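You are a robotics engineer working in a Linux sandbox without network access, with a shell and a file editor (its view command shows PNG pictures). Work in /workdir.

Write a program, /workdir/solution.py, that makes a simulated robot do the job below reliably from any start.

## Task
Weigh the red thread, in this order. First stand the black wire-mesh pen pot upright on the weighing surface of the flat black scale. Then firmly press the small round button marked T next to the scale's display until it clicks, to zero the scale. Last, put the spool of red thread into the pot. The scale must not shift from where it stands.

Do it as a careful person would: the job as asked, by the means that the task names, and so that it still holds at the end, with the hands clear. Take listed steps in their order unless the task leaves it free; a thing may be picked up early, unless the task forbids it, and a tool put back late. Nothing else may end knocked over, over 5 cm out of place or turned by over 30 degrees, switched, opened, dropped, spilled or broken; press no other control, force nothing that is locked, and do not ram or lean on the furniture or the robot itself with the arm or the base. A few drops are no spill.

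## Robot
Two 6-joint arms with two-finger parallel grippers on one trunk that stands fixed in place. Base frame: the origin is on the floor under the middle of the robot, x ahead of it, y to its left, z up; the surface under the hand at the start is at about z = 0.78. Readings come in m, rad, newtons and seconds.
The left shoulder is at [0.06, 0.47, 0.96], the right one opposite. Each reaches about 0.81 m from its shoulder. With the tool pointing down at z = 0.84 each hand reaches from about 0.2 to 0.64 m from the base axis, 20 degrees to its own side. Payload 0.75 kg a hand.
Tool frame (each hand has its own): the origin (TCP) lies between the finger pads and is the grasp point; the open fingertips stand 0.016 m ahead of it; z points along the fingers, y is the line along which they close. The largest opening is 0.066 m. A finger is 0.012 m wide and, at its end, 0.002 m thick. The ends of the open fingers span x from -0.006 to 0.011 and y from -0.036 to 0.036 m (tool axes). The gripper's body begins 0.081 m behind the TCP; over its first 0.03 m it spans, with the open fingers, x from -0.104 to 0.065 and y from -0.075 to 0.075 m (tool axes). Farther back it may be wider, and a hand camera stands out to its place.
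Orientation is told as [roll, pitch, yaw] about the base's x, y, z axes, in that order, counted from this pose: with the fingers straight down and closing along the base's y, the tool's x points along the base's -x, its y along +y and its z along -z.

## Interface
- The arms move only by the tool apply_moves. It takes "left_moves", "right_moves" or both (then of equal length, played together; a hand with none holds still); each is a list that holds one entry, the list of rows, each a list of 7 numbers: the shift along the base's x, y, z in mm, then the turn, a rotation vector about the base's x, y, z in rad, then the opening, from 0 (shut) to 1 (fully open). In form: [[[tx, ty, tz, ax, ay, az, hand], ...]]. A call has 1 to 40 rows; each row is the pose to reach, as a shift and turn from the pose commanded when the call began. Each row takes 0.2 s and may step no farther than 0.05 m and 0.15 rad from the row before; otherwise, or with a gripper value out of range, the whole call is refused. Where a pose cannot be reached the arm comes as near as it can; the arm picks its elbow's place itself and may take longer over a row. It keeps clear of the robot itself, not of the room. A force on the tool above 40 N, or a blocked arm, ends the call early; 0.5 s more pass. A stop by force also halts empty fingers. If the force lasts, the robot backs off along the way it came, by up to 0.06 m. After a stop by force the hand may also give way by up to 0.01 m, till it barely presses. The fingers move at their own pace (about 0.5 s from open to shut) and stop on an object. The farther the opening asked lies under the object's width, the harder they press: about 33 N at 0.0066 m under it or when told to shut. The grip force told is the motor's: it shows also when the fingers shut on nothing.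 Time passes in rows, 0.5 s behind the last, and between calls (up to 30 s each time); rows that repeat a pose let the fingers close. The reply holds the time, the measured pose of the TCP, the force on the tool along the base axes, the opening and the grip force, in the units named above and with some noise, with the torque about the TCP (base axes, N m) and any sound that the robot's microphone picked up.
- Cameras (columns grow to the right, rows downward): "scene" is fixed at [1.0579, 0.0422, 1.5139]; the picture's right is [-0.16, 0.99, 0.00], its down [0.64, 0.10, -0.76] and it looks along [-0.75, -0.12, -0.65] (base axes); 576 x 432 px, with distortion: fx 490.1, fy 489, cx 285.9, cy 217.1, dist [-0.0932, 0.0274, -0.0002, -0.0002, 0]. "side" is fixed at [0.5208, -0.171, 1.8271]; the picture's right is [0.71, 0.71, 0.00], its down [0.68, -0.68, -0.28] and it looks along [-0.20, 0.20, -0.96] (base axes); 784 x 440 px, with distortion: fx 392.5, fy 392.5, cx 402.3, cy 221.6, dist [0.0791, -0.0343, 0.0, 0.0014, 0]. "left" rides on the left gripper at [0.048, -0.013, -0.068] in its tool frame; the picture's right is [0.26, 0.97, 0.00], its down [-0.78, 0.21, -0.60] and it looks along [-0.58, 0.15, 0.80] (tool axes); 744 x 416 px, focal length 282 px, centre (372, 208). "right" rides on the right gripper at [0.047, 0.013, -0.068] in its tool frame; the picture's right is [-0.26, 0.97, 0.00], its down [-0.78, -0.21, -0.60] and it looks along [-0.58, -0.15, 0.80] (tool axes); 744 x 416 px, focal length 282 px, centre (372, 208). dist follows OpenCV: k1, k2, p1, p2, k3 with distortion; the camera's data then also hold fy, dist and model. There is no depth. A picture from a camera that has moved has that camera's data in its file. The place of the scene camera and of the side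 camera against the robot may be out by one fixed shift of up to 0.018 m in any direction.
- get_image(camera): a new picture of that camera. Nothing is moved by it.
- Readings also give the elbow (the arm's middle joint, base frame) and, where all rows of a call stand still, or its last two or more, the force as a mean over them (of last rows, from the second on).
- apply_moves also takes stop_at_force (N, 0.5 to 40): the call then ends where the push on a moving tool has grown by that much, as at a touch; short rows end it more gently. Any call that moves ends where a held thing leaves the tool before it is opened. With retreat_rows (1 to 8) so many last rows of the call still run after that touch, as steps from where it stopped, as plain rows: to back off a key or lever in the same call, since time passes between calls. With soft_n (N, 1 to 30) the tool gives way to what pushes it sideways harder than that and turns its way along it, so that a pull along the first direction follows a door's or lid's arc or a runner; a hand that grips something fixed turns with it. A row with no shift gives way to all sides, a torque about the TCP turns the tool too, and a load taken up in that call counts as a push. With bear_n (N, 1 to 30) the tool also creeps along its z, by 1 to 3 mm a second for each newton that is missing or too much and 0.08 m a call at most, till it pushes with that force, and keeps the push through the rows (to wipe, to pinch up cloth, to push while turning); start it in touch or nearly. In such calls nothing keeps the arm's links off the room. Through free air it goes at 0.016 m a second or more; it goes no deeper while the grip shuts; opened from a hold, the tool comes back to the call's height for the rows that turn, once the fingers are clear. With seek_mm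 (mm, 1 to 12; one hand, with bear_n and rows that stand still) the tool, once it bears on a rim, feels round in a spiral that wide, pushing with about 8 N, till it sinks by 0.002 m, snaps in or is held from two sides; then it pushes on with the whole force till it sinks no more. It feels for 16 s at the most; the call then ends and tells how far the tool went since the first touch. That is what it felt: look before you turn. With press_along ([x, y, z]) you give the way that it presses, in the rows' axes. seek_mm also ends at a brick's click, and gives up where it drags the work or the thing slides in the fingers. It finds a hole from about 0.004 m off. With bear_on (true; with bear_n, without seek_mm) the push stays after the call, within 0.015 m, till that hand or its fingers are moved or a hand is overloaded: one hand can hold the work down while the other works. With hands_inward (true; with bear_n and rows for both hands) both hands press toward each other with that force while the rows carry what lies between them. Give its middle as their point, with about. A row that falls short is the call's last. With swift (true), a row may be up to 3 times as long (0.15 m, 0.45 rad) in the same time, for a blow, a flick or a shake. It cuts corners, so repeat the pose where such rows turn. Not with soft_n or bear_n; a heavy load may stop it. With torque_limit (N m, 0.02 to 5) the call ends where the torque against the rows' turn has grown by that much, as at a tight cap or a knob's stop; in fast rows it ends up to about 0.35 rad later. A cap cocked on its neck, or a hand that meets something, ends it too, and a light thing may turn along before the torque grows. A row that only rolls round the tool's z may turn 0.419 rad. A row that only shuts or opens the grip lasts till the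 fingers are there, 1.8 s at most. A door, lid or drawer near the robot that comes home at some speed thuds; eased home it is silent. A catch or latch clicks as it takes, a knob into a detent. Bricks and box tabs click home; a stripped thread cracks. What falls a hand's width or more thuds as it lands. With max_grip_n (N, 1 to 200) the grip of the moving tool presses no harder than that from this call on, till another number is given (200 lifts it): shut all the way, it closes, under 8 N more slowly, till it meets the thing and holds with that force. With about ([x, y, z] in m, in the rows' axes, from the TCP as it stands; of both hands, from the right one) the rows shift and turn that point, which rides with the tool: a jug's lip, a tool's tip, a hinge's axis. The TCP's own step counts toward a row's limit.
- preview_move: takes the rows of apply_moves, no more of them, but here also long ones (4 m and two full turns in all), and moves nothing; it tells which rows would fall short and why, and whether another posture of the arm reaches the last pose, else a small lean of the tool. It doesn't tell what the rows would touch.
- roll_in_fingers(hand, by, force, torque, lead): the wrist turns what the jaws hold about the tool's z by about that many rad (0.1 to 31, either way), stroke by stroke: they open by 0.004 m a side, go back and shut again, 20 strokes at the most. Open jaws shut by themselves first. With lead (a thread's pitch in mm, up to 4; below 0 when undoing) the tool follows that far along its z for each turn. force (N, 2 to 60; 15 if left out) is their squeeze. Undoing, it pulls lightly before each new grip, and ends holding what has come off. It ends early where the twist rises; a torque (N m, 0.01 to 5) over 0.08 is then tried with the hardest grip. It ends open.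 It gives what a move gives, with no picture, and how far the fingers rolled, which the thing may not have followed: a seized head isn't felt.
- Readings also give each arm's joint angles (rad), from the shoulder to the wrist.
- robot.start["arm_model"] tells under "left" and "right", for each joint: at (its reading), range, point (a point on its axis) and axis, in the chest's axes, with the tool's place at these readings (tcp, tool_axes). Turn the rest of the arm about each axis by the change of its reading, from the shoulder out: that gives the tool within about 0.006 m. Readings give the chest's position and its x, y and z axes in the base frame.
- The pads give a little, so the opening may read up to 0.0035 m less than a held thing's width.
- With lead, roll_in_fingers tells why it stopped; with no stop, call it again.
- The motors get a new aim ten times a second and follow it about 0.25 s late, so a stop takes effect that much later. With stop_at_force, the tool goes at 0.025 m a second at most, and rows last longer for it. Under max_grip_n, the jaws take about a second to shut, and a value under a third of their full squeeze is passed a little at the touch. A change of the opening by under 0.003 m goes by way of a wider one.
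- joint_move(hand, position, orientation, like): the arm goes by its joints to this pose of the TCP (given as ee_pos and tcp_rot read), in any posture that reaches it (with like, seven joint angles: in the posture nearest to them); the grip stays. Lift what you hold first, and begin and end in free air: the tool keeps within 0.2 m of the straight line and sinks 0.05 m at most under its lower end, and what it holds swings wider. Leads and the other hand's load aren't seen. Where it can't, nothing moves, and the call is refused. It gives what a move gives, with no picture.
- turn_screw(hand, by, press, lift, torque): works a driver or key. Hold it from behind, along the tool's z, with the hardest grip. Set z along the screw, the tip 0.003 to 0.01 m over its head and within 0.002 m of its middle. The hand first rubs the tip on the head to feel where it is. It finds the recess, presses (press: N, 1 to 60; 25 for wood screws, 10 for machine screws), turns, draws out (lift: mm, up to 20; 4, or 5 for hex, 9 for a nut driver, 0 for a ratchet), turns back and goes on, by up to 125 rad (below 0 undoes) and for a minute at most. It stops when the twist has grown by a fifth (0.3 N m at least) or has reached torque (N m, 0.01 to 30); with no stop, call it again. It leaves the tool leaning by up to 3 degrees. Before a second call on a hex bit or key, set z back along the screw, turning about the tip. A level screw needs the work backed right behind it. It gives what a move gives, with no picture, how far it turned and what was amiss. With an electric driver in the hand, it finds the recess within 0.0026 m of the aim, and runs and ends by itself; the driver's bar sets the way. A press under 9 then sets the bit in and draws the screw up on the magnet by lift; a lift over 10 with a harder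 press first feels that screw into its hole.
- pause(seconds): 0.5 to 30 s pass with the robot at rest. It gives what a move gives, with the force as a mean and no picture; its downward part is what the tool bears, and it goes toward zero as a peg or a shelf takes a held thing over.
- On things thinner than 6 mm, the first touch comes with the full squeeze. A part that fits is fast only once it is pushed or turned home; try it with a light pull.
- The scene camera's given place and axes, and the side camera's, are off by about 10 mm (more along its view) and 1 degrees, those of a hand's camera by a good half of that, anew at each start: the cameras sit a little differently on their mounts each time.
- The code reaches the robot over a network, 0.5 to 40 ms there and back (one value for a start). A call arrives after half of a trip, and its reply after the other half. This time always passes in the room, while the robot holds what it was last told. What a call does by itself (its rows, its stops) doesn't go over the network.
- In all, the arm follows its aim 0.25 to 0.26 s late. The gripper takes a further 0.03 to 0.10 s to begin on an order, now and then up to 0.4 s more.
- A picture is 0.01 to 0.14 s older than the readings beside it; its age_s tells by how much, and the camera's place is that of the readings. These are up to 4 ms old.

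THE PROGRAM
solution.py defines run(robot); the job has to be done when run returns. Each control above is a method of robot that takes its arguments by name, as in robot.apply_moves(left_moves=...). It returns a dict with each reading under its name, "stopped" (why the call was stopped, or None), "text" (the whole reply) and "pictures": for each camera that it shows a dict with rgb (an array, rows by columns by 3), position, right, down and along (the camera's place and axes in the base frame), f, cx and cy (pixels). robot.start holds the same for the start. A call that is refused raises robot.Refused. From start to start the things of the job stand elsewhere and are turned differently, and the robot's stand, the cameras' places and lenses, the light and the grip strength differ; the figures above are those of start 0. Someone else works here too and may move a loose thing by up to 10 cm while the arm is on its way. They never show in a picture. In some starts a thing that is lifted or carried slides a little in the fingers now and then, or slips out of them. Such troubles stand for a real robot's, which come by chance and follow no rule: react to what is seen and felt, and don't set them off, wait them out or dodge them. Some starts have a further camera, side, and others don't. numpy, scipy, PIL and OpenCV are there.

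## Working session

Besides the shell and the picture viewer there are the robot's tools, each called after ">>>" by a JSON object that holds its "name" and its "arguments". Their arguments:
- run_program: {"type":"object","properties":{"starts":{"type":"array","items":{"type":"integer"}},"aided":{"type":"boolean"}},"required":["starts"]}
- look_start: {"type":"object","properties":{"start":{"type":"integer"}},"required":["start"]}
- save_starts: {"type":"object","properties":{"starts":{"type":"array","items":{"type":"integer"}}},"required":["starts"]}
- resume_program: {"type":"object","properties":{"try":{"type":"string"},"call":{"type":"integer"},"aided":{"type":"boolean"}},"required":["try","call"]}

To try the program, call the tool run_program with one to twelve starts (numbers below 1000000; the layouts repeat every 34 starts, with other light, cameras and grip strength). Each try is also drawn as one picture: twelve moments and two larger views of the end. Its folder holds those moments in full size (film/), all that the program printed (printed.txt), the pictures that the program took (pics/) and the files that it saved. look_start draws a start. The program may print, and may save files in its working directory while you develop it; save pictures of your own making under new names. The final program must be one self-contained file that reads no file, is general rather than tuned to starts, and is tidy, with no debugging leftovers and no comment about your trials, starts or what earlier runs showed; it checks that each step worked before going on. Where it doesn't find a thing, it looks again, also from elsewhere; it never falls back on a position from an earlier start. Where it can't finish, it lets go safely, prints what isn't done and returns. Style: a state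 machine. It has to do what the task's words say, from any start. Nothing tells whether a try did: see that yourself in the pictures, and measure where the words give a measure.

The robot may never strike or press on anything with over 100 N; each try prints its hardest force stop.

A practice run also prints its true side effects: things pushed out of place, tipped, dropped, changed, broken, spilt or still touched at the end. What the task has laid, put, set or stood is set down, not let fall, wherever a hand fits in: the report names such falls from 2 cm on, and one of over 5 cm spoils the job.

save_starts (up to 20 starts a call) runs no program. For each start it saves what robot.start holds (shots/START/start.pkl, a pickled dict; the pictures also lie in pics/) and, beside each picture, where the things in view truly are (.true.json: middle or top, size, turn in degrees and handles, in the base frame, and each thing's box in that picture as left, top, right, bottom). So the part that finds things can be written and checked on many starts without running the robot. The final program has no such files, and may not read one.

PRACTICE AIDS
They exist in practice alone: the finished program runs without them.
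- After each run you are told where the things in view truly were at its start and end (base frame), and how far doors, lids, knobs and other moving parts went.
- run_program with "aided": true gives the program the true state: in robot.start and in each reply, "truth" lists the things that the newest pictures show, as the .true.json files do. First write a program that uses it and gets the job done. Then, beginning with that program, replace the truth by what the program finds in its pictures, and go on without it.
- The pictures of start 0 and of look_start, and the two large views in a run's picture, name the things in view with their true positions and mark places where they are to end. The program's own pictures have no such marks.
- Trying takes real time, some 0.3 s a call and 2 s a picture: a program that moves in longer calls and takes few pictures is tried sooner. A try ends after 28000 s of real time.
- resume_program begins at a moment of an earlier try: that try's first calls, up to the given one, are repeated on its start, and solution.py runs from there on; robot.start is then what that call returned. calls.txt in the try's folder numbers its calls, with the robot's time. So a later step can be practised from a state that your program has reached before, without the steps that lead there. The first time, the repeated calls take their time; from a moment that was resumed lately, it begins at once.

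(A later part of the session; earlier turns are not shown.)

>>> {"name": "run_program", "arguments": {"starts": [0,1,2,9,23,30], "aided": true}}

```text
start 0: the program ran to its end; ended at 215 s after 125 calls; force stops 0; side effects: none; picture: runs/007_start0/film.png
truly, at the start (base frame, m): pen pot middle [0.385, 0.216, 0.829], turned -165.0 degrees; parcel scale pan top [0.535, -0.063, 0.798], turned -68.0 degrees; parcel scale tare button middle [0.459, -0.154, 0.799], slid to -0.0 (shut 0.0, open 0.002); thread spool middle [0.474, -0.359, 0.801], turned 111.0 degrees; parcel scale middle [0.518, -0.07, 0.789], turned -68.0 degrees; thread spool middle [0.465, -0.28, 0.801], turned -90.0 degrees; pack of black mini mesh middle [0.761, -0.31, 0.877]
truly, at the end (base frame, m): pen pot middle [0.53, -0.068, 0.847], turned 138.0 degrees; parcel scale pan top [0.535, -0.063, 0.798], turned -68.0 degrees; parcel scale tare button middle [0.459, -0.154, 0.799], slid to -0.0 (shut 0.0, open 0.002); thread spool middle [0.534, -0.081, 0.816], turned -70.0 degrees; parcel scale middle [0.518, -0.07, 0.789], turned -68.0 degrees; thread spool middle [0.465, -0.28, 0.801], turned -90.0 degrees
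truly, parts that move: parcel scale tare button slides from 0 (shut) to 2 (open) mm: -0 at the start, -0 to 2 on the way, -0 at the end
fisc fipo appo grpo fipo appo grpo capo stpo fipo appo grpo capo stpo fipo zesc fisp apsp fisp apsp grsp casp puspin chre finish

start 1: the program ran to its end; ended at 186 s after 108 calls; force stops 0; side effects: none; picture: runs/007_start1/film.png
truly, at the start (base frame, m): pen pot middle [0.477, 0.13, 0.829], turned -86.0 degrees; parcel scale pan top [0.563, -0.21, 0.798], turned -103.0 degrees; parcel scale tare button middle [0.449, -0.241, 0.799], slid to -0.0 (shut 0.0, open 0.002); thread spool middle [0.556, -0.47, 0.801], turned 94.0 degrees; parcel scale middle [0.545, -0.206, 0.789], turned -103.0 degrees; thread spool middle [0.482, -0.38, 0.801], turned -90.0 degrees
truly, at the end (base frame, m): pen pot middle [0.57, -0.21, 0.847], turned -147.0 degrees; parcel scale pan top [0.563, -0.21, 0.798], turned -103.0 degrees; parcel scale tare button middle [0.449, -0.24, 0.799], slid to -0.0 (shut 0.0, open 0.002); thread spool middle [0.589, -0.199, 0.823], turned 126.0 degrees; parcel scale middle [0.545, -0.206, 0.789], turned -103.0 degrees; thread spool middle [0.482, -0.38, 0.801], turned -90.0 degrees
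truly, parts that move: parcel scale tare button slides from 0 (shut) to 2 (open) mm: -0 at the start, -0 to 2 on the way, -0 at the end; front flap of the cork carton turns from 0 (shut) to 110 (open) degrees: 78 at the start, 78 to 78 on the way, 78 at the end
fisc fipo appo grpo capo stpo fipo appo grpo capo stpo fipo zesc fisp apsp grsp casp puspin chre finish

start 2: the program ran to its end; ended at 159 s after 84 calls; force stops 0; side effects: none; picture: runs/007_start2/film.png
truly, at the start (base frame, m): pen pot middle [0.472, 0.324, 0.829], turned -166.0 degrees; parcel scale pan top [0.548, -0.021, 0.798], turned -78.0 degrees; parcel scale tare button middle [0.457, -0.097, 0.799], slid to -0.0 (shut 0.0, open 0.002); thread spool middle [0.494, -0.246, 0.801], turned -29.0 degrees; parcel scale middle [0.53, -0.025, 0.789], turned -78.0 degrees; thread spool middle [0.435, -0.224, 0.801], turned -90.0 degrees
truly, at the end (base frame, m): pen pot middle [0.533, -0.01, 0.847], turned 89.0 degrees; parcel scale pan top [0.548, -0.021, 0.798], turned -78.0 degrees; parcel scale tare button middle [0.457, -0.097, 0.799], slid to -0.0 (shut 0.0, open 0.002); thread spool middle [0.548, 0.006, 0.823], turned 33.0 degrees; parcel scale middle [0.53, -0.025, 0.789], turned -78.0 degrees; thread spool middle [0.435, -0.224, 0.801], turned -90.0 degrees
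truly, parts that move: parcel scale tare button slides from 0 (shut) to 2 (open) mm: -0 at the start, -0 to 2 on the way, -0 at the end
fisc fipo appo grpo capo stpo fipo zesc fisp apsp grsp casp puspin chre finish

start 9: the program ran to its end; ended at 193 s after 107 calls; force stops 0; side effects: none; picture: runs/007_start9/film.png
truly, at the start (base frame, m): pen pot middle [0.436, 0.156, 0.829], turned -101.0 degrees; parcel scale pan top [0.457, -0.179, 0.798], turned -61.0 degrees; parcel scale tare button middle [0.392, -0.278, 0.799], slid to -0.0 (shut 0.0, open 0.002); thread spool middle [0.41, -0.467, 0.801], turned 165.0 degrees; parcel scale middle [0.441, -0.188, 0.789], turned -61.0 degrees; thread spool middle [0.305, -0.38, 0.801], turned -90.0 degrees
truly, at the end (base frame, m): pen pot middle [0.47, -0.181, 0.847], turned 159.0 degrees; parcel scale pan top [0.457, -0.179, 0.798], turned -61.0 degrees; parcel scale tare button middle [0.392, -0.278, 0.799], slid to -0.0 (shut 0.0, open 0.002); thread spool middle [0.48, -0.166, 0.823], turned -155.0 degrees; parcel scale middle [0.441, -0.188, 0.789], turned -61.0 degrees; thread spool middle [0.305, -0.38, 0.801], turned -90.0 degrees
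truly, parts that move: parcel scale tare button slides from 0 (shut) to 2 (open) mm: -0 at the start, -0 to 2 on the way, -0 at the end
fisc fipo appo grpo capo stpo fipo appo grpo capo stpo fipo zesc fisp apsp grsp casp puspin chre finish

start 23: the program ran to its end; ended at 191 s after 110 calls; force stops 0; side effects: none; picture: runs/007_start23/film.png
truly, at the start (base frame, m): pen pot middle [0.507, 0.13, 0.829], turned 166.0 degrees; parcel scale pan top [0.441, -0.168, 0.798], turned -93.0 degrees; parcel scale tare button middle [0.334, -0.217, 0.799], slid to -0.0 (shut 0.0, open 0.002); thread spool middle [0.421, -0.37, 0.801], turned -33.0 degrees; parcel scale middle [0.423, -0.167, 0.789], turned -93.0 degrees; thread spool middle [0.326, -0.33, 0.801], turned -90.0 degrees; white headband middle [0.759, 0.697, 0.887]; pack of black mini mesh middle [0.711, -0.36, 0.877]
truly, at the end (base frame, m): pen pot middle [0.451, -0.164, 0.847], turned 112.0 degrees; parcel scale pan top [0.441, -0.168, 0.798], turned -93.0 degrees; parcel scale tare button middle [0.334, -0.217, 0.799], slid to -0.0 (shut 0.0, open 0.002); thread spool middle [0.454, -0.173, 0.823], turned -8.0 degrees; parcel scale middle [0.423, -0.167, 0.789], turned -93.0 degrees; thread spool middle [0.326, -0.33, 0.801], turned -90.0 degrees
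truly, parts that move: parcel scale tare button slides from 0 (shut) to 2 (open) mm: -0 at the start, -0 to 2 on the way, -0 at the end
fisc fipo appo grpo capo stpo fipo appo grpo capo stpo fipo zesc fisp apsp grsp casp puspin chre finish

start 30: the program ran to its end; ended at 191 s after 112 calls; force stops 0; side effects: none; picture: runs/007_start30/film.png
truly, at the start (base frame, m): pen pot middle [0.51, 0.092, 0.829], turned 82.0 degrees; parcel scale pan top [0.582, -0.08, 0.798], turned -79.0 degrees; parcel scale tare button middle [0.49, -0.153, 0.799], slid to -0.0 (shut 0.0, open 0.002); thread spool middle [0.478, -0.302, 0.801], turned -154.0 degrees; parcel scale middle [0.564, -0.083, 0.789], turned -79.0 degrees; thread spool middle [0.435, -0.351, 0.801], turned -90.0 degrees
truly, at the end (base frame, m): pen pot middle [0.585, -0.084, 0.847], turned 73.0 degrees; parcel scale pan top [0.582, -0.08, 0.798], turned -79.0 degrees; parcel scale tare button middle [0.49, -0.153, 0.799], slid to -0.0 (shut 0.0, open 0.002); thread spool middle [0.591, -0.077, 0.823], turned -178.0 degrees; parcel scale middle [0.564, -0.083, 0.789], turned -79.0 degrees; thread spool middle [0.435, -0.351, 0.801], turned -90.0 degrees
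truly, parts that move: parcel scale tare button slides from 0 (shut) to 2 (open) mm: -0 at the start, -0 to 2 on the way, -0 at the end
fisc fipo appo grpo capo stpo fipo appo grpo capo stpo fipo zesc fisp apsp apsp grsp casp puspin chre finish
```

```bash
cd /workdir; ls; ls dev dev/src; wc -l dev/src/*; cat dev/build.sh; cat dev/wrap.py
```

```text
dev
pics
runs
shots
solution.py
start0
view
dev:
build.sh
calviews.py
common.py
cv.pkl
err.py
err2.py
explib.py
fing.pkl
fing.py
fr.py
fr2.py
pot.py
scal.pkl
scal.py
show.py
sol.py
src
t_cal.py
t_disp.py
t_hand.py
t_hoop.py
t_pinch.py
t_plan.py
t_root.py
t_route.py
t_sheet.py
t_sp.py
t_sp2.py
t_start.py
wrap.py

dev/src:
1_geometry.py
2_vision.py
3_arm.py
4_plan.py
5_job.py
  150 dev/src/1_geometry.py
  510 dev/src/2_vision.py
  159 dev/src/3_arm.py
  161 dev/src/4_plan.py
  390 dev/src/5_job.py
 1370 total
#!/bin/bash
cd /workdir/dev; cat src/[0-9]*.py > sol.py
if [ "$1" = dev ]; then cat sol.py wrap.py > ../solution.py; fi
if [ "$1" = final ]; then cp sol.py ../solution.py; fi
python3 -c "import sol"


# ===================== DEV WRAPPER =====================
import pickle as _pk, time as _tm, traceback as _tb
_LOG, _TXT, _T, _J = [], [], {}, []
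def _say(*a): _TXT.append(' '.join(str(x) for x in a))
def _mm(v): return np.round(1000 * np.asarray(v), 1).tolist()
def _truth(r):
    for t in r.get('truth') or []:
        k = t['name']
        if k == 'thread spool':
            k = 'green' if (t.get('yaw') == -90 and 'green' not in _T) or ('green' in _T and norm(np.array(t['centre']) - _T['green']['centre']) < .012) else 'red'
        _T[k] = t
def _tr():
    return ' '.join('%s%s/t%s' % (k[:3], _mm(_T[k]['centre']), _T[k].get('tilt')) for k in ('pen pot', 'red') if k in _T)
class _Robot:
    def __init__(s, r): s._r = r; s.start = r.start; s.Refused = r.Refused; s.n = 0; _truth(r.start)
    def __getattr__(s, k):
        def f(**kw):
            r = getattr(s._r, k)(**kw); s.n += 1; _truth(r)
            if k == 'apply_moves':
                h = 'left' if 'left_moves' in kw else 'right'; rows = kw[h + '_moves'][0]
                extra = {q: r[q] for q in r if not q.startswith(('left', 'right', 'chest')) and q not in ('clock', 'text', 'truth', 'pictures', 'stops so far') and not q.startswith('stopped in') and r[q]}
                _say('  #%d %s n%d d%s g%.2f' % (s.n, h[0], len(rows), np.round(rows[-1][:3], 1).tolist(), rows[-1][6]), {q: v for q, v in kw.items() if 'moves' not in q} or '', 'F', r.get(h + '_mean force', r[h + '_ft_force']), 'gap', r[h + '_finger_gap'], extra or '')
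            elif k == 'get_image' and kw['camera'] in ('scene', 'side'):
                _LOG.append(dict(n=s.n, cam=kw['camera'], pic=r['pictures'][kw['camera']], state=_J[-1] if _J else ''))
            return r
        return f
def _hook(owner, name, after):
    old = owner[name] if isinstance(owner, dict) else getattr(owner, name)
    def new(*a, **k):
        r = old(*a, **k); after(r, *a, **k); return r
    new.__name__ = name
    if isinstance(owner, dict): owner[name] = new
    else: setattr(owner, name, new)
def _looked(v, arm):
    _LOG.append(dict(n=arm.robot.n, cam=arm.name, pic=v.camera.picture, pose=tuple(v.camera.pose), grip=tuple(arm.pose), mount=tuple(arm.mount), gap=arm.gap, truth=dict(_T), state=_J[-1] if _J else ''))
    _say('  look', len(_LOG) - 1, '#%d' % arm.robot.n, _tr())
_hook(Arm, 'look', _looked)
_hook(Arm, 'play', lambda r, arm, *a, **k: _TXT.append(_TXT.pop() + ' at %s' % _mm(arm.pose.p)))
_hook(Arm, 'move', lambda r, arm, *g, **k: _TXT.append(_TXT.pop() + ' err %s w%.3f' % (_mm(arm.pose.p - g[-1].p), norm(arm.chain.wrist(arm.pose)))))
_hook(Arm, 'learn_from_scale', lambda r, arm, v, f: _say('   scale %.2f/%.2f' % (f.support, f.seen), r and _mm(r.p[:2]), np.round(np.degrees(arm.belief[[0, 1, 2, 3, 4, 5, 8]]), 1).tolist(), 'mount %.2f' % arm.mount_support))
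_depth = [0]
def _fit_hook(name):
    old = globals()[name]
    def new(*a, **k):
        _depth[0] += 1
        try: r = old(*a, **k)
        finally: _depth[0] -= 1
        if not _depth[0]:
            for f in (r if isinstance(r, list) else [r]):
                if f is None: _say('  ', name, None); continue
                v = f.values
                _say('  ', name, a[1] if name == 'find_spools' else '', (_mm(v.p), 'tilt %.1f' % np.degrees(np.arccos(np.clip(v.R[2, 2], -1, 1)))) if isinstance(v, Pose) else np.round(v, 3).tolist(), '%.2f/%.2f' % (f.support, f.seen))
                if _LOG and isinstance(v, Pose): _LOG[-1].setdefault('fits', []).append((name, tuple(v), tuple(a[0].camera.pose)))
        return r
    globals()[name] = new
for _n in ('find_pot', 'fit_pot', 'find_spools', 'find_scale', 'fit_held_pot', 'find_lying_pot'):
    if _n in globals(): _fit_hook(_n)
for _n in ('shows_zero', 'shows_red_in'): _hook(globals(), _n, lambda r, *a, _n=_n: _say('  ', _n, r))
_hook(Job, 'plan_route', lambda r, job: _say('   route', r.arm and r.arm.name, '%.1f' % r.cost, r.pose and round(np.degrees(lean_of(r.pose.R))), r.pose and _mm(r.goal)))
def _state_hook(name):
    old = getattr(Job, name)
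    def new(self):
        _J.append(name); _say('==', name, '#%d' % self.robot.n, 'cpu %.0f' % _tm.process_time(), _tr()); return old(self)
    new.__name__ = name
    setattr(Job, name, new)
import inspect as _in
_names = list(vars(Job))
for _n in _names[_names.index('find_scale'):]:
    if _in.isfunction(vars(Job)[_n]) and len(_in.signature(vars(Job)[_n]).parameters) == 1: _state_hook(_n)
_run = run
def run(robot):
    try: _run(_Robot(robot))
    except Exception: _say(_tb.format_exc()); print(_tb.format_exc()[-500:])
    finally:
        open('trace.txt', 'w').write('\n'.join(_TXT) + '\n'); _pk.dump(_LOG, open('log.pkl', 'wb'))
        print(' '.join(''.join(w[:2] for w in j.split('_')) if '_' in j else j for j in _J))
```

```bash
cd /workdir/dev; cat src/5_job.py
```

```text
# --------------------------------------------------------------------- the job

class Job:
    """Each state is a method that does one step and gives the next state."""

    MOST_VISITS = 9
    GRID_STEP = 0.004

    def __init__(self, robot):
        self.robot = robot
        self.right, self.left = self.arms = Arm(robot, "right"), Arm(robot, "left")
        self.room = {name: View(Camera(picture)) for name, picture in robot.start["pictures"].items()
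                     if name in ("scene", "side")}
        self.grid = table_grid(WORK_AREA, self.GRID_STEP)
        self.bare = np.zeros(self.grid.shape[:2], bool)
        self.scale = self.pot = self.spool = self.green = None
        self.arm, self.plan, self.load, self.held = self.right, None, None, None
        self.calibrated = set()
        self.to_do = ["stand the pot on the scale", "zero the scale", "put the red thread into the pot"]
        self.steps_done = 0

    def run(self):
        state, visits = self.find_scale, Counter()
        while state:
            visits[state] += 1
            if visits[state] > self.MOST_VISITS:
                state = self.give_up
            try:
                state = state()
            except (Stopped, self.robot.Refused):
                state = None if visits[self.give_up] > 2 else self.recover
        if self.steps_done < len(self.to_do):
            print("Not done:", "; ".join(self.to_do[self.steps_done:]))

    # Moving about

    def travel(self, arm, goal, opening):
        """Backs off to a clear height, crosses over and comes in along the fingers."""
        def clear(pose):
            return backed_off(pose, max(CLEAR_HEIGHT - lowest_point(pose), 0.0) / -pose.R[2, 2])

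        if lowest_point(arm.pose) < CLEAR_HEIGHT - 0.005:
            arm.move(clear(arm.pose), step=0.015)
        arm.opening = opening
        arm.move(clear(goal))
        if lowest_point(goal) < CLEAR_HEIGHT - 0.001:
            arm.move(goal, step=0.012)

    def park(self, arm):
        rest = Pose(np.array([0.26, -0.54 * arm.chain.sign, 1.06]), tool_axes(0.0))
        if norm(arm.pose.p - rest.p) > 0.03:
            self.travel(arm, rest, FULL_GAP)

    def take_over(self, arm):
        """Parks the other arm, and calibrates this one at its first use."""
        self.park(self.left if arm is self.right else self.right)
        self.arm = arm
        if self.scale and arm not in self.calibrated:
            self.survey_scale(arm, self.scale.p)

    def set_down(self, touching, opening):
        """Lowers the load till it rests, lets go and backs off."""
        self.arm.move(touching.shifted(0.008 * Z), step=0.006)
        self.arm.feel_down(8)
        self.arm.grip(opening)
        self.load = None
        self.arm.move(backed_off(self.arm.pose, 0.06), step=0.008)

    # Looking

    def look(self, arm):
        """A view from the hand; whatever it shows of the scale improves the calibration."""
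        view = arm.look()
        if arm in self.calibrated:
            fit = fit_scale(view, arm.belief[6:], (6, 4, 3, 2, 2))
            self.learn(arm, view, fit)
            self.bare |= bare_table(view, self.grid)
        return view

    def learn(self, arm, view, fit):
        scale = fit.support > 0.8 and fit.seen > 0.3 and arm.learn_from_scale(view, fit)
        if scale:
            self.scale = scale
            view.camera = view.camera.moved_to(arm.pose.then(arm.mount))
        return bool(scale)

    def look_at(self, arm, point, distance, lean, spin=0):
        plan = plan_view(arm, point, distance, lean, spin)
        if plan.cost < np.inf:
            self.travel(arm, plan.pose, FULL_GAP)
        return self.look(arm)

    def survey_scale(self, arm, place):
        """Looks at the scale from several sides; gives whether it is there."""
        self.calibrated.discard(arm)
        self.look_at(arm, place - 0.14 * arm.chain.sign * Y, 0.40, 20)
        sightings = 0
        for distance, lean, spin in ((0.36, 20, 0), (0.30, 30, 25), (0.30, 10, -25), (0.34, 40, -15)):
            view = self.look_at(arm, place, distance, lean, spin)
            if self.learn(arm, view, find_scale(view, around(place, 0.16))):
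                place, sightings = self.scale.p, sightings + 1
                self.bare |= bare_table(view, self.grid)
            if sightings == 3:
                break
        if sightings >= 2:
            self.calibrated.add(arm)
        return sightings >= 2

    def places_to_search(self, last_seen, detect):
        """Where it was last seen, where the room's cameras show it, then the whole table."""
        def hints():
            fits = [fit for view in self.room.values() for fit in detect(view)]
            return [fit.values.p for fit in sorted(fits, key=lambda fit: -fit.support)[:3]]

        yield from [last_seen.p] if last_seen else hints()[:1]
        for arm in self.arms:
            self.park(arm)
        self.room = {name: View(Camera(self.robot.get_image(camera=name)["pictures"][name]))
                     for name in self.room}
        yield from hints()
        yield from (np.array([x, y, TABLE]) for x in (0.38, 0.56) for y in (-0.5, -0.3, -0.1, 0.1, 0.3))

    def arm_nearest(self, point):
        """The arm in use, unless the other is much better placed."""
        return min(self.arms, key=lambda arm: norm(point - arm.chain.shoulder) - 0.2 * (arm is self.arm))

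    def pot_in(self, view, area):
        """The standing pot, on the table or on the scale, if the view shows it."""
        fit = max((find_pot(view, area, foot, self.scale, 0.004) for foot in (TABLE, SCALE_TOP)), key=merit)
        if fit.support > 0.65 and fit.seen > 0.22:
            return upright(fit.values.apply(POT_HEIGHT * Z) - POT_HEIGHT * Z)
        return None

    def spool_in(self, view):
        """The red spool, if the view shows it; notes the green one on the way."""
        red, green = ([fit.values for fit in find_spools(view, channel, self.scale) if fit.support > 0.6]
                      for channel in (0, 1))
        self.green = green[0] if green else self.green
        return red[0] if red else None

    def obstacles(self):
        things = ((self.pot, POT_RADIUS, POT_HEIGHT), (self.green, SPOOL_RADIUS, SPOOL_HALF))
        return [Obstacle(pose.p, radius, pose.p[2] + height) for pose, radius, height in things if pose]

    def on_pan(self, pot):
        return bool(np.all(abs(self.scale.local(pot.p) - PAN)[:2] < PAN_HALF - POT_RADIUS - 0.002))

    # The pot's route

    def pan_goals(self, arm):
        """The pan's middle, or a little nearer to an arm that would have to stretch."""
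        pan = self.scale.apply(PAN)
        ways = [unit(at_height(each.chain.shoulder, SCALE_TOP) - pan) for each in (arm, self.right)]
        places = [pan + 0.015 * way for way in (0 * Z, *ways, unit(sum(ways)))]
        return [(place, 50 * norm(place - pan) + 100 * max(norm(place - self.right.chain.shoulder) - 0.6, 0))
                for place in places]

    def handover_places(self):
        """Bare places on the table, those first that both arms reach best."""
        room = cv2.distanceTransform(np.uint8(self.bare), cv2.DIST_L2, 3) * self.GRID_STEP
        places = np.array([at_height(point, TABLE) for point in self.grid[room > POT_RADIUS + 0.015]])
        places = [place for place in places
                  if place[0] > self.scale.p[0] - 0.14 and norm(place - self.pot.p) > 0.03]
        return sorted(places, key=lambda p: max(norm(p - arm.chain.shoulder) for arm in self.arms))

    def plan_route(self):
        """The next carry: straight to the pan, or to a place where the other arm takes over."""
        plans = [plan_carry(arm, self.pot.p, self.pan_goals(arm)) for arm in self.arms]
        for place in self.handover_places()[:1]:
            for first, second in (self.arms, self.arms[::-1]):
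                leg = plan_carry(first, self.pot.p, [(place, 0.0)])
                rest = plan_carry(second, place, self.pan_goals(second))
                plans.append(leg._replace(cost=leg.cost + rest.cost + 8))
        return cheapest(plans)

    # States

    def find_scale(self):
        def detect(view):
            fit = find_scale(view)
            return [fit._replace(values=sighted_scale(fit.values))]

        self.take_over(self.right)
        for place in self.places_to_search(None, detect):
            if self.survey_scale(self.right, at_height(place, SCALE_TOP)):
                return self.find_pot
        return self.give_up

    def find_pot(self):
        for place in self.places_to_search(self.pot, lambda view: [find_pot(view, scale=self.scale)]):
            self.take_over(self.arm_nearest(place))
            for distance, lean, spin in ((0.28, 25, 0), (0.34, 10, 25)):
                view = self.look_at(self.arm, at_height(place, TABLE + 0.06), distance, lean, spin)
                pot = self.pot_in(view, around(place, 0.18))
                if pot:
                    self.pot = pot
                    self.steps_done = max(self.steps_done, 1) if self.on_pan(pot) else 0
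                    return (self.approach_pot, self.zero_scale, self.find_spool)[self.steps_done]
        return self.give_up

    def approach_pot(self):
        self.plan = self.plan_route()
        if self.plan.cost == np.inf:
            return self.give_up
        self.take_over(self.plan.arm)
        self.travel(self.arm, backed_off(self.plan.pose, 0.075), PINCH_OPENING)
        pot = self.pot_in(self.look(self.arm), around(self.pot.p, 0.15))
        if pot is None:
            return self.find_pot
        moved, self.pot = norm(pot.p - self.pot.p), pot
        return self.approach_pot if moved > 0.02 else self.grasp_pot

    def grasp_pot(self):
        arm = self.arm
        for distance in (0.045, 0.0):
            arm.reach(backed_off(pinch_pose(arm, self.pot.p, self.plan.pose.R), distance))
            fit = fit_pot(self.look(arm), self.pot, [0.003] * 3 + [0.03] * 2, (10, 6, 4, 3, 3), self.scale)
            if fit.support < 0.5:
                return self.find_pot
            self.pot = upright(fit.values.apply(POT_HEIGHT * Z) - POT_HEIGHT * Z)
        arm.grip(0.0)
        if arm.gap < 0.001:
            return self.recover
        self.load, self.held = "pot", arm.pose.inverse().then(self.pot)
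        return self.carry_pot

    def pot_over(self, place, height):
        """The hand's pose that has the held pot over the place, its lowest point at that height."""
        lean = round(np.degrees(lean_of(self.plan.pose.R)))
        arm = self.arm
        axes = plan_pinch(arm, self.plan.goal, lean).pose.R
        way = norm(self.plan.goal[:2] - self.pot.p[:2]) + 1e-6
        share = min(norm(place[:2] - self.pot.p[:2]) / way, 1.0)
        axes = Pose(0 * Z, self.plan.pose.R).toward(Pose(0 * Z, axes), share).R
        pot = Pose(0 * Z, axes).then(self.held)
        return Pose(at_height(place, height) - at_height(pot.p, pot_points(pot)[:, 2].min()), axes)

    def carry_pot(self):
        """Low over the table, in short legs; after each, sees how the pot hangs in the fingers."""
        arm, goal = self.arm, self.plan.goal
        start = arm.pose.then(self.held).p
        height = max(goal[2], self.pot.p[2]) + 0.022
        legs = int(np.ceil(norm(goal[:2] - start[:2]) / 0.09))
        for place in np.linspace(start, goal, legs + 1):
            arm.move(self.pot_over(place, height), step=0.015)
            if arm.gap < 0.001:
                return self.recover
            fit = fit_held_pot(self.look(arm), arm.pose.then(self.held), self.scale)
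            if fit.support > 0.55 and fit.seen > 0.2:
                self.held = arm.pose.inverse().then(fit.values)
        return self.stand_pot

    def stand_pot(self):
        goal = self.plan.goal
        touching = self.pot_over(goal, goal[2])
        self.arm.move(touching.shifted(0.018 * Z), step=0.008)
        self.set_down(touching, PINCH_OPENING)
        self.pot = upright(goal)
        self.take_over(self.right if goal[2] == SCALE_TOP or self.arm is self.left else self.left)
        return self.find_pot

    def zero_scale(self):
        self.take_over(self.right)
        arm = self.arm
        plan = plan_press(arm, self.scale.apply(BUTTON), self.obstacles())
        if plan.cost == np.inf:
            return self.give_up
        on_scale = self.scale.inverse().then(plan.pose)
        self.travel(arm, backed_off(plan.pose, 0.05), FULL_GAP)
        self.look(arm)
        arm.grip(0.0)
        arm.reach(self.scale.then(on_scale).shifted(0.018 * Z))
        self.look(arm)
        arm.reach(self.scale.then(on_scale).shifted(0.008 * Z), step=0.005)
        arm.clicked = False
        arm.feel_down(6)
        for _ in range(3):
            arm.push_down()
            if arm.clicked:
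                break
        arm.move(self.scale.then(on_scale).shifted(0.025 * Z), step=0.008)
        zero = shows_zero(self.look(arm), self.scale)
        if zero is None:
            zero = shows_zero(self.look_at(arm, self.scale.apply(DISPLAY), 0.22, 10), self.scale)
        if not arm.clicked or zero is False:
            return self.find_pot
        self.steps_done = 2
        return self.find_spool

    def find_spool(self):
        for place in self.places_to_search(self.spool, lambda view: find_spools(view, 0, self.scale)):
            self.take_over(self.arm_nearest(place))
            for distance, lean, spin in ((0.28, 25, 0), (0.34, 10, -25)):
                spool = self.spool_in(self.look_at(self.arm, at_height(place, TABLE), distance, lean, spin))
                if spool:
                    self.spool = spool
                    return self.approach_spool
        return self.give_up

    def approach_spool(self):
        self.plan = plan_spool_grasp(self.right, self.spool, self.obstacles())
        if self.plan.cost == np.inf:
            return self.give_up
        self.take_over(self.plan.arm)
        self.travel(self.arm, backed_off(self.plan.pose, 0.06), SPOOL_OPENING)
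        spool = self.spool_in(self.look(self.arm))
        if spool is None:
            return self.find_spool
        moved, self.spool = norm(spool.p - self.spool.p), spool
        return self.approach_spool if moved > 0.01 else self.grasp_spool

    def grasp_spool(self):
        arm = self.arm
        grasp = plan_spool_grasp(arm, self.spool, self.obstacles()).pose
        for distance in (0.028, 0.0):
            arm.reach(backed_off(grasp, distance), within=0.0025, step=0.006)
            spool = self.spool_in(self.look(arm))
            if spool is None or norm(spool.p - self.spool.p) > 0.007:
                return self.find_spool
            grasp, self.spool = grasp.shifted(spool.p - self.spool.p), spool
        arm.grip(0.0)
        if not 0.02 < arm.gap < 0.032:
            return self.recover
        held = arm.pose.inverse().then(self.spool)
        self.load, self.held = "spool", Pose(held.p * [1, 0, 1], held.R)
        return self.carry_spool

    def carry_spool(self):
        """Up to the rim's height beside the pot, where the camera sees the pot once more."""
        arm = self.arm
        self.plan = plan_insertion(arm, self.pot.p, self.held)
        if self.plan.cost == np.inf:
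            return self.give_up
        over = Pose(at_height(self.plan.pose.p, self.pot.p[2] + POT_HEIGHT + 0.055), self.plan.pose.R)
        beside = over.shifted(-0.08 * np.cross(over.R[:, 1], Z))
        arm.move(Pose(at_height(arm.pose.p, over.p[2]), arm.pose.R), beside, step=0.015)
        if arm.gap < 0.02:
            return self.recover
        pot = self.pot_in(self.look(arm), around(self.pot.p, 0.12))
        if pot:
            self.pot = upright(at_height(pot.p, SCALE_TOP))
        return self.put_spool_in

    def put_spool_in(self):
        arm = self.arm
        deep = plan_insertion(arm, self.pot.p, self.held).pose
        over = Pose(at_height(deep.p, self.pot.p[2] + POT_HEIGHT + 0.055), deep.R)
        arm.move(over, step=0.015)
        arm.reach(deep.shifted(0.02 * Z))
        arm.reach(deep, step=0.005)
        self.look(arm)
        arm.grip(SPOOL_RELEASE)
        self.load = None
        arm.move(over, step=0.008)
        return self.check_result

    def check_result(self):
        for distance, lean, spin in ((0.24, 15, 0), (0.24, 30, -30), (0.26, 0, 30)):
            view = self.look_at(self.arm, self.pot.p + 0.04 * Z, distance, lean, spin)
            pot = self.pot_in(view, around(self.pot.p, 0.06))
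            if pot and self.on_pan(pot) and shows_red_in(view, pot):
                self.steps_done = 3
                return self.finish
        self.spool = None
        return self.find_pot

    def recover(self):
        """After a stop: goes on if the load is still in the fingers, else looks for it."""
        arm = self.arm
        if self.load and arm.gap > 0.001:
            return self.carry_pot if self.load == "pot" else self.carry_spool
        if self.load:
            setattr(self, self.load, arm.pose.then(self.held))
        self.load = None
        arm.grip(max(arm.opening, PINCH_OPENING))
        return self.find_scale if not self.scale else self.find_spool if self.steps_done == 2 else self.find_pot

    def give_up(self):
        return self.finish

    def finish(self):
        for arm in self.arms:
            self.park(arm)
        return None


def run(robot):
    Job(robot).run()
```

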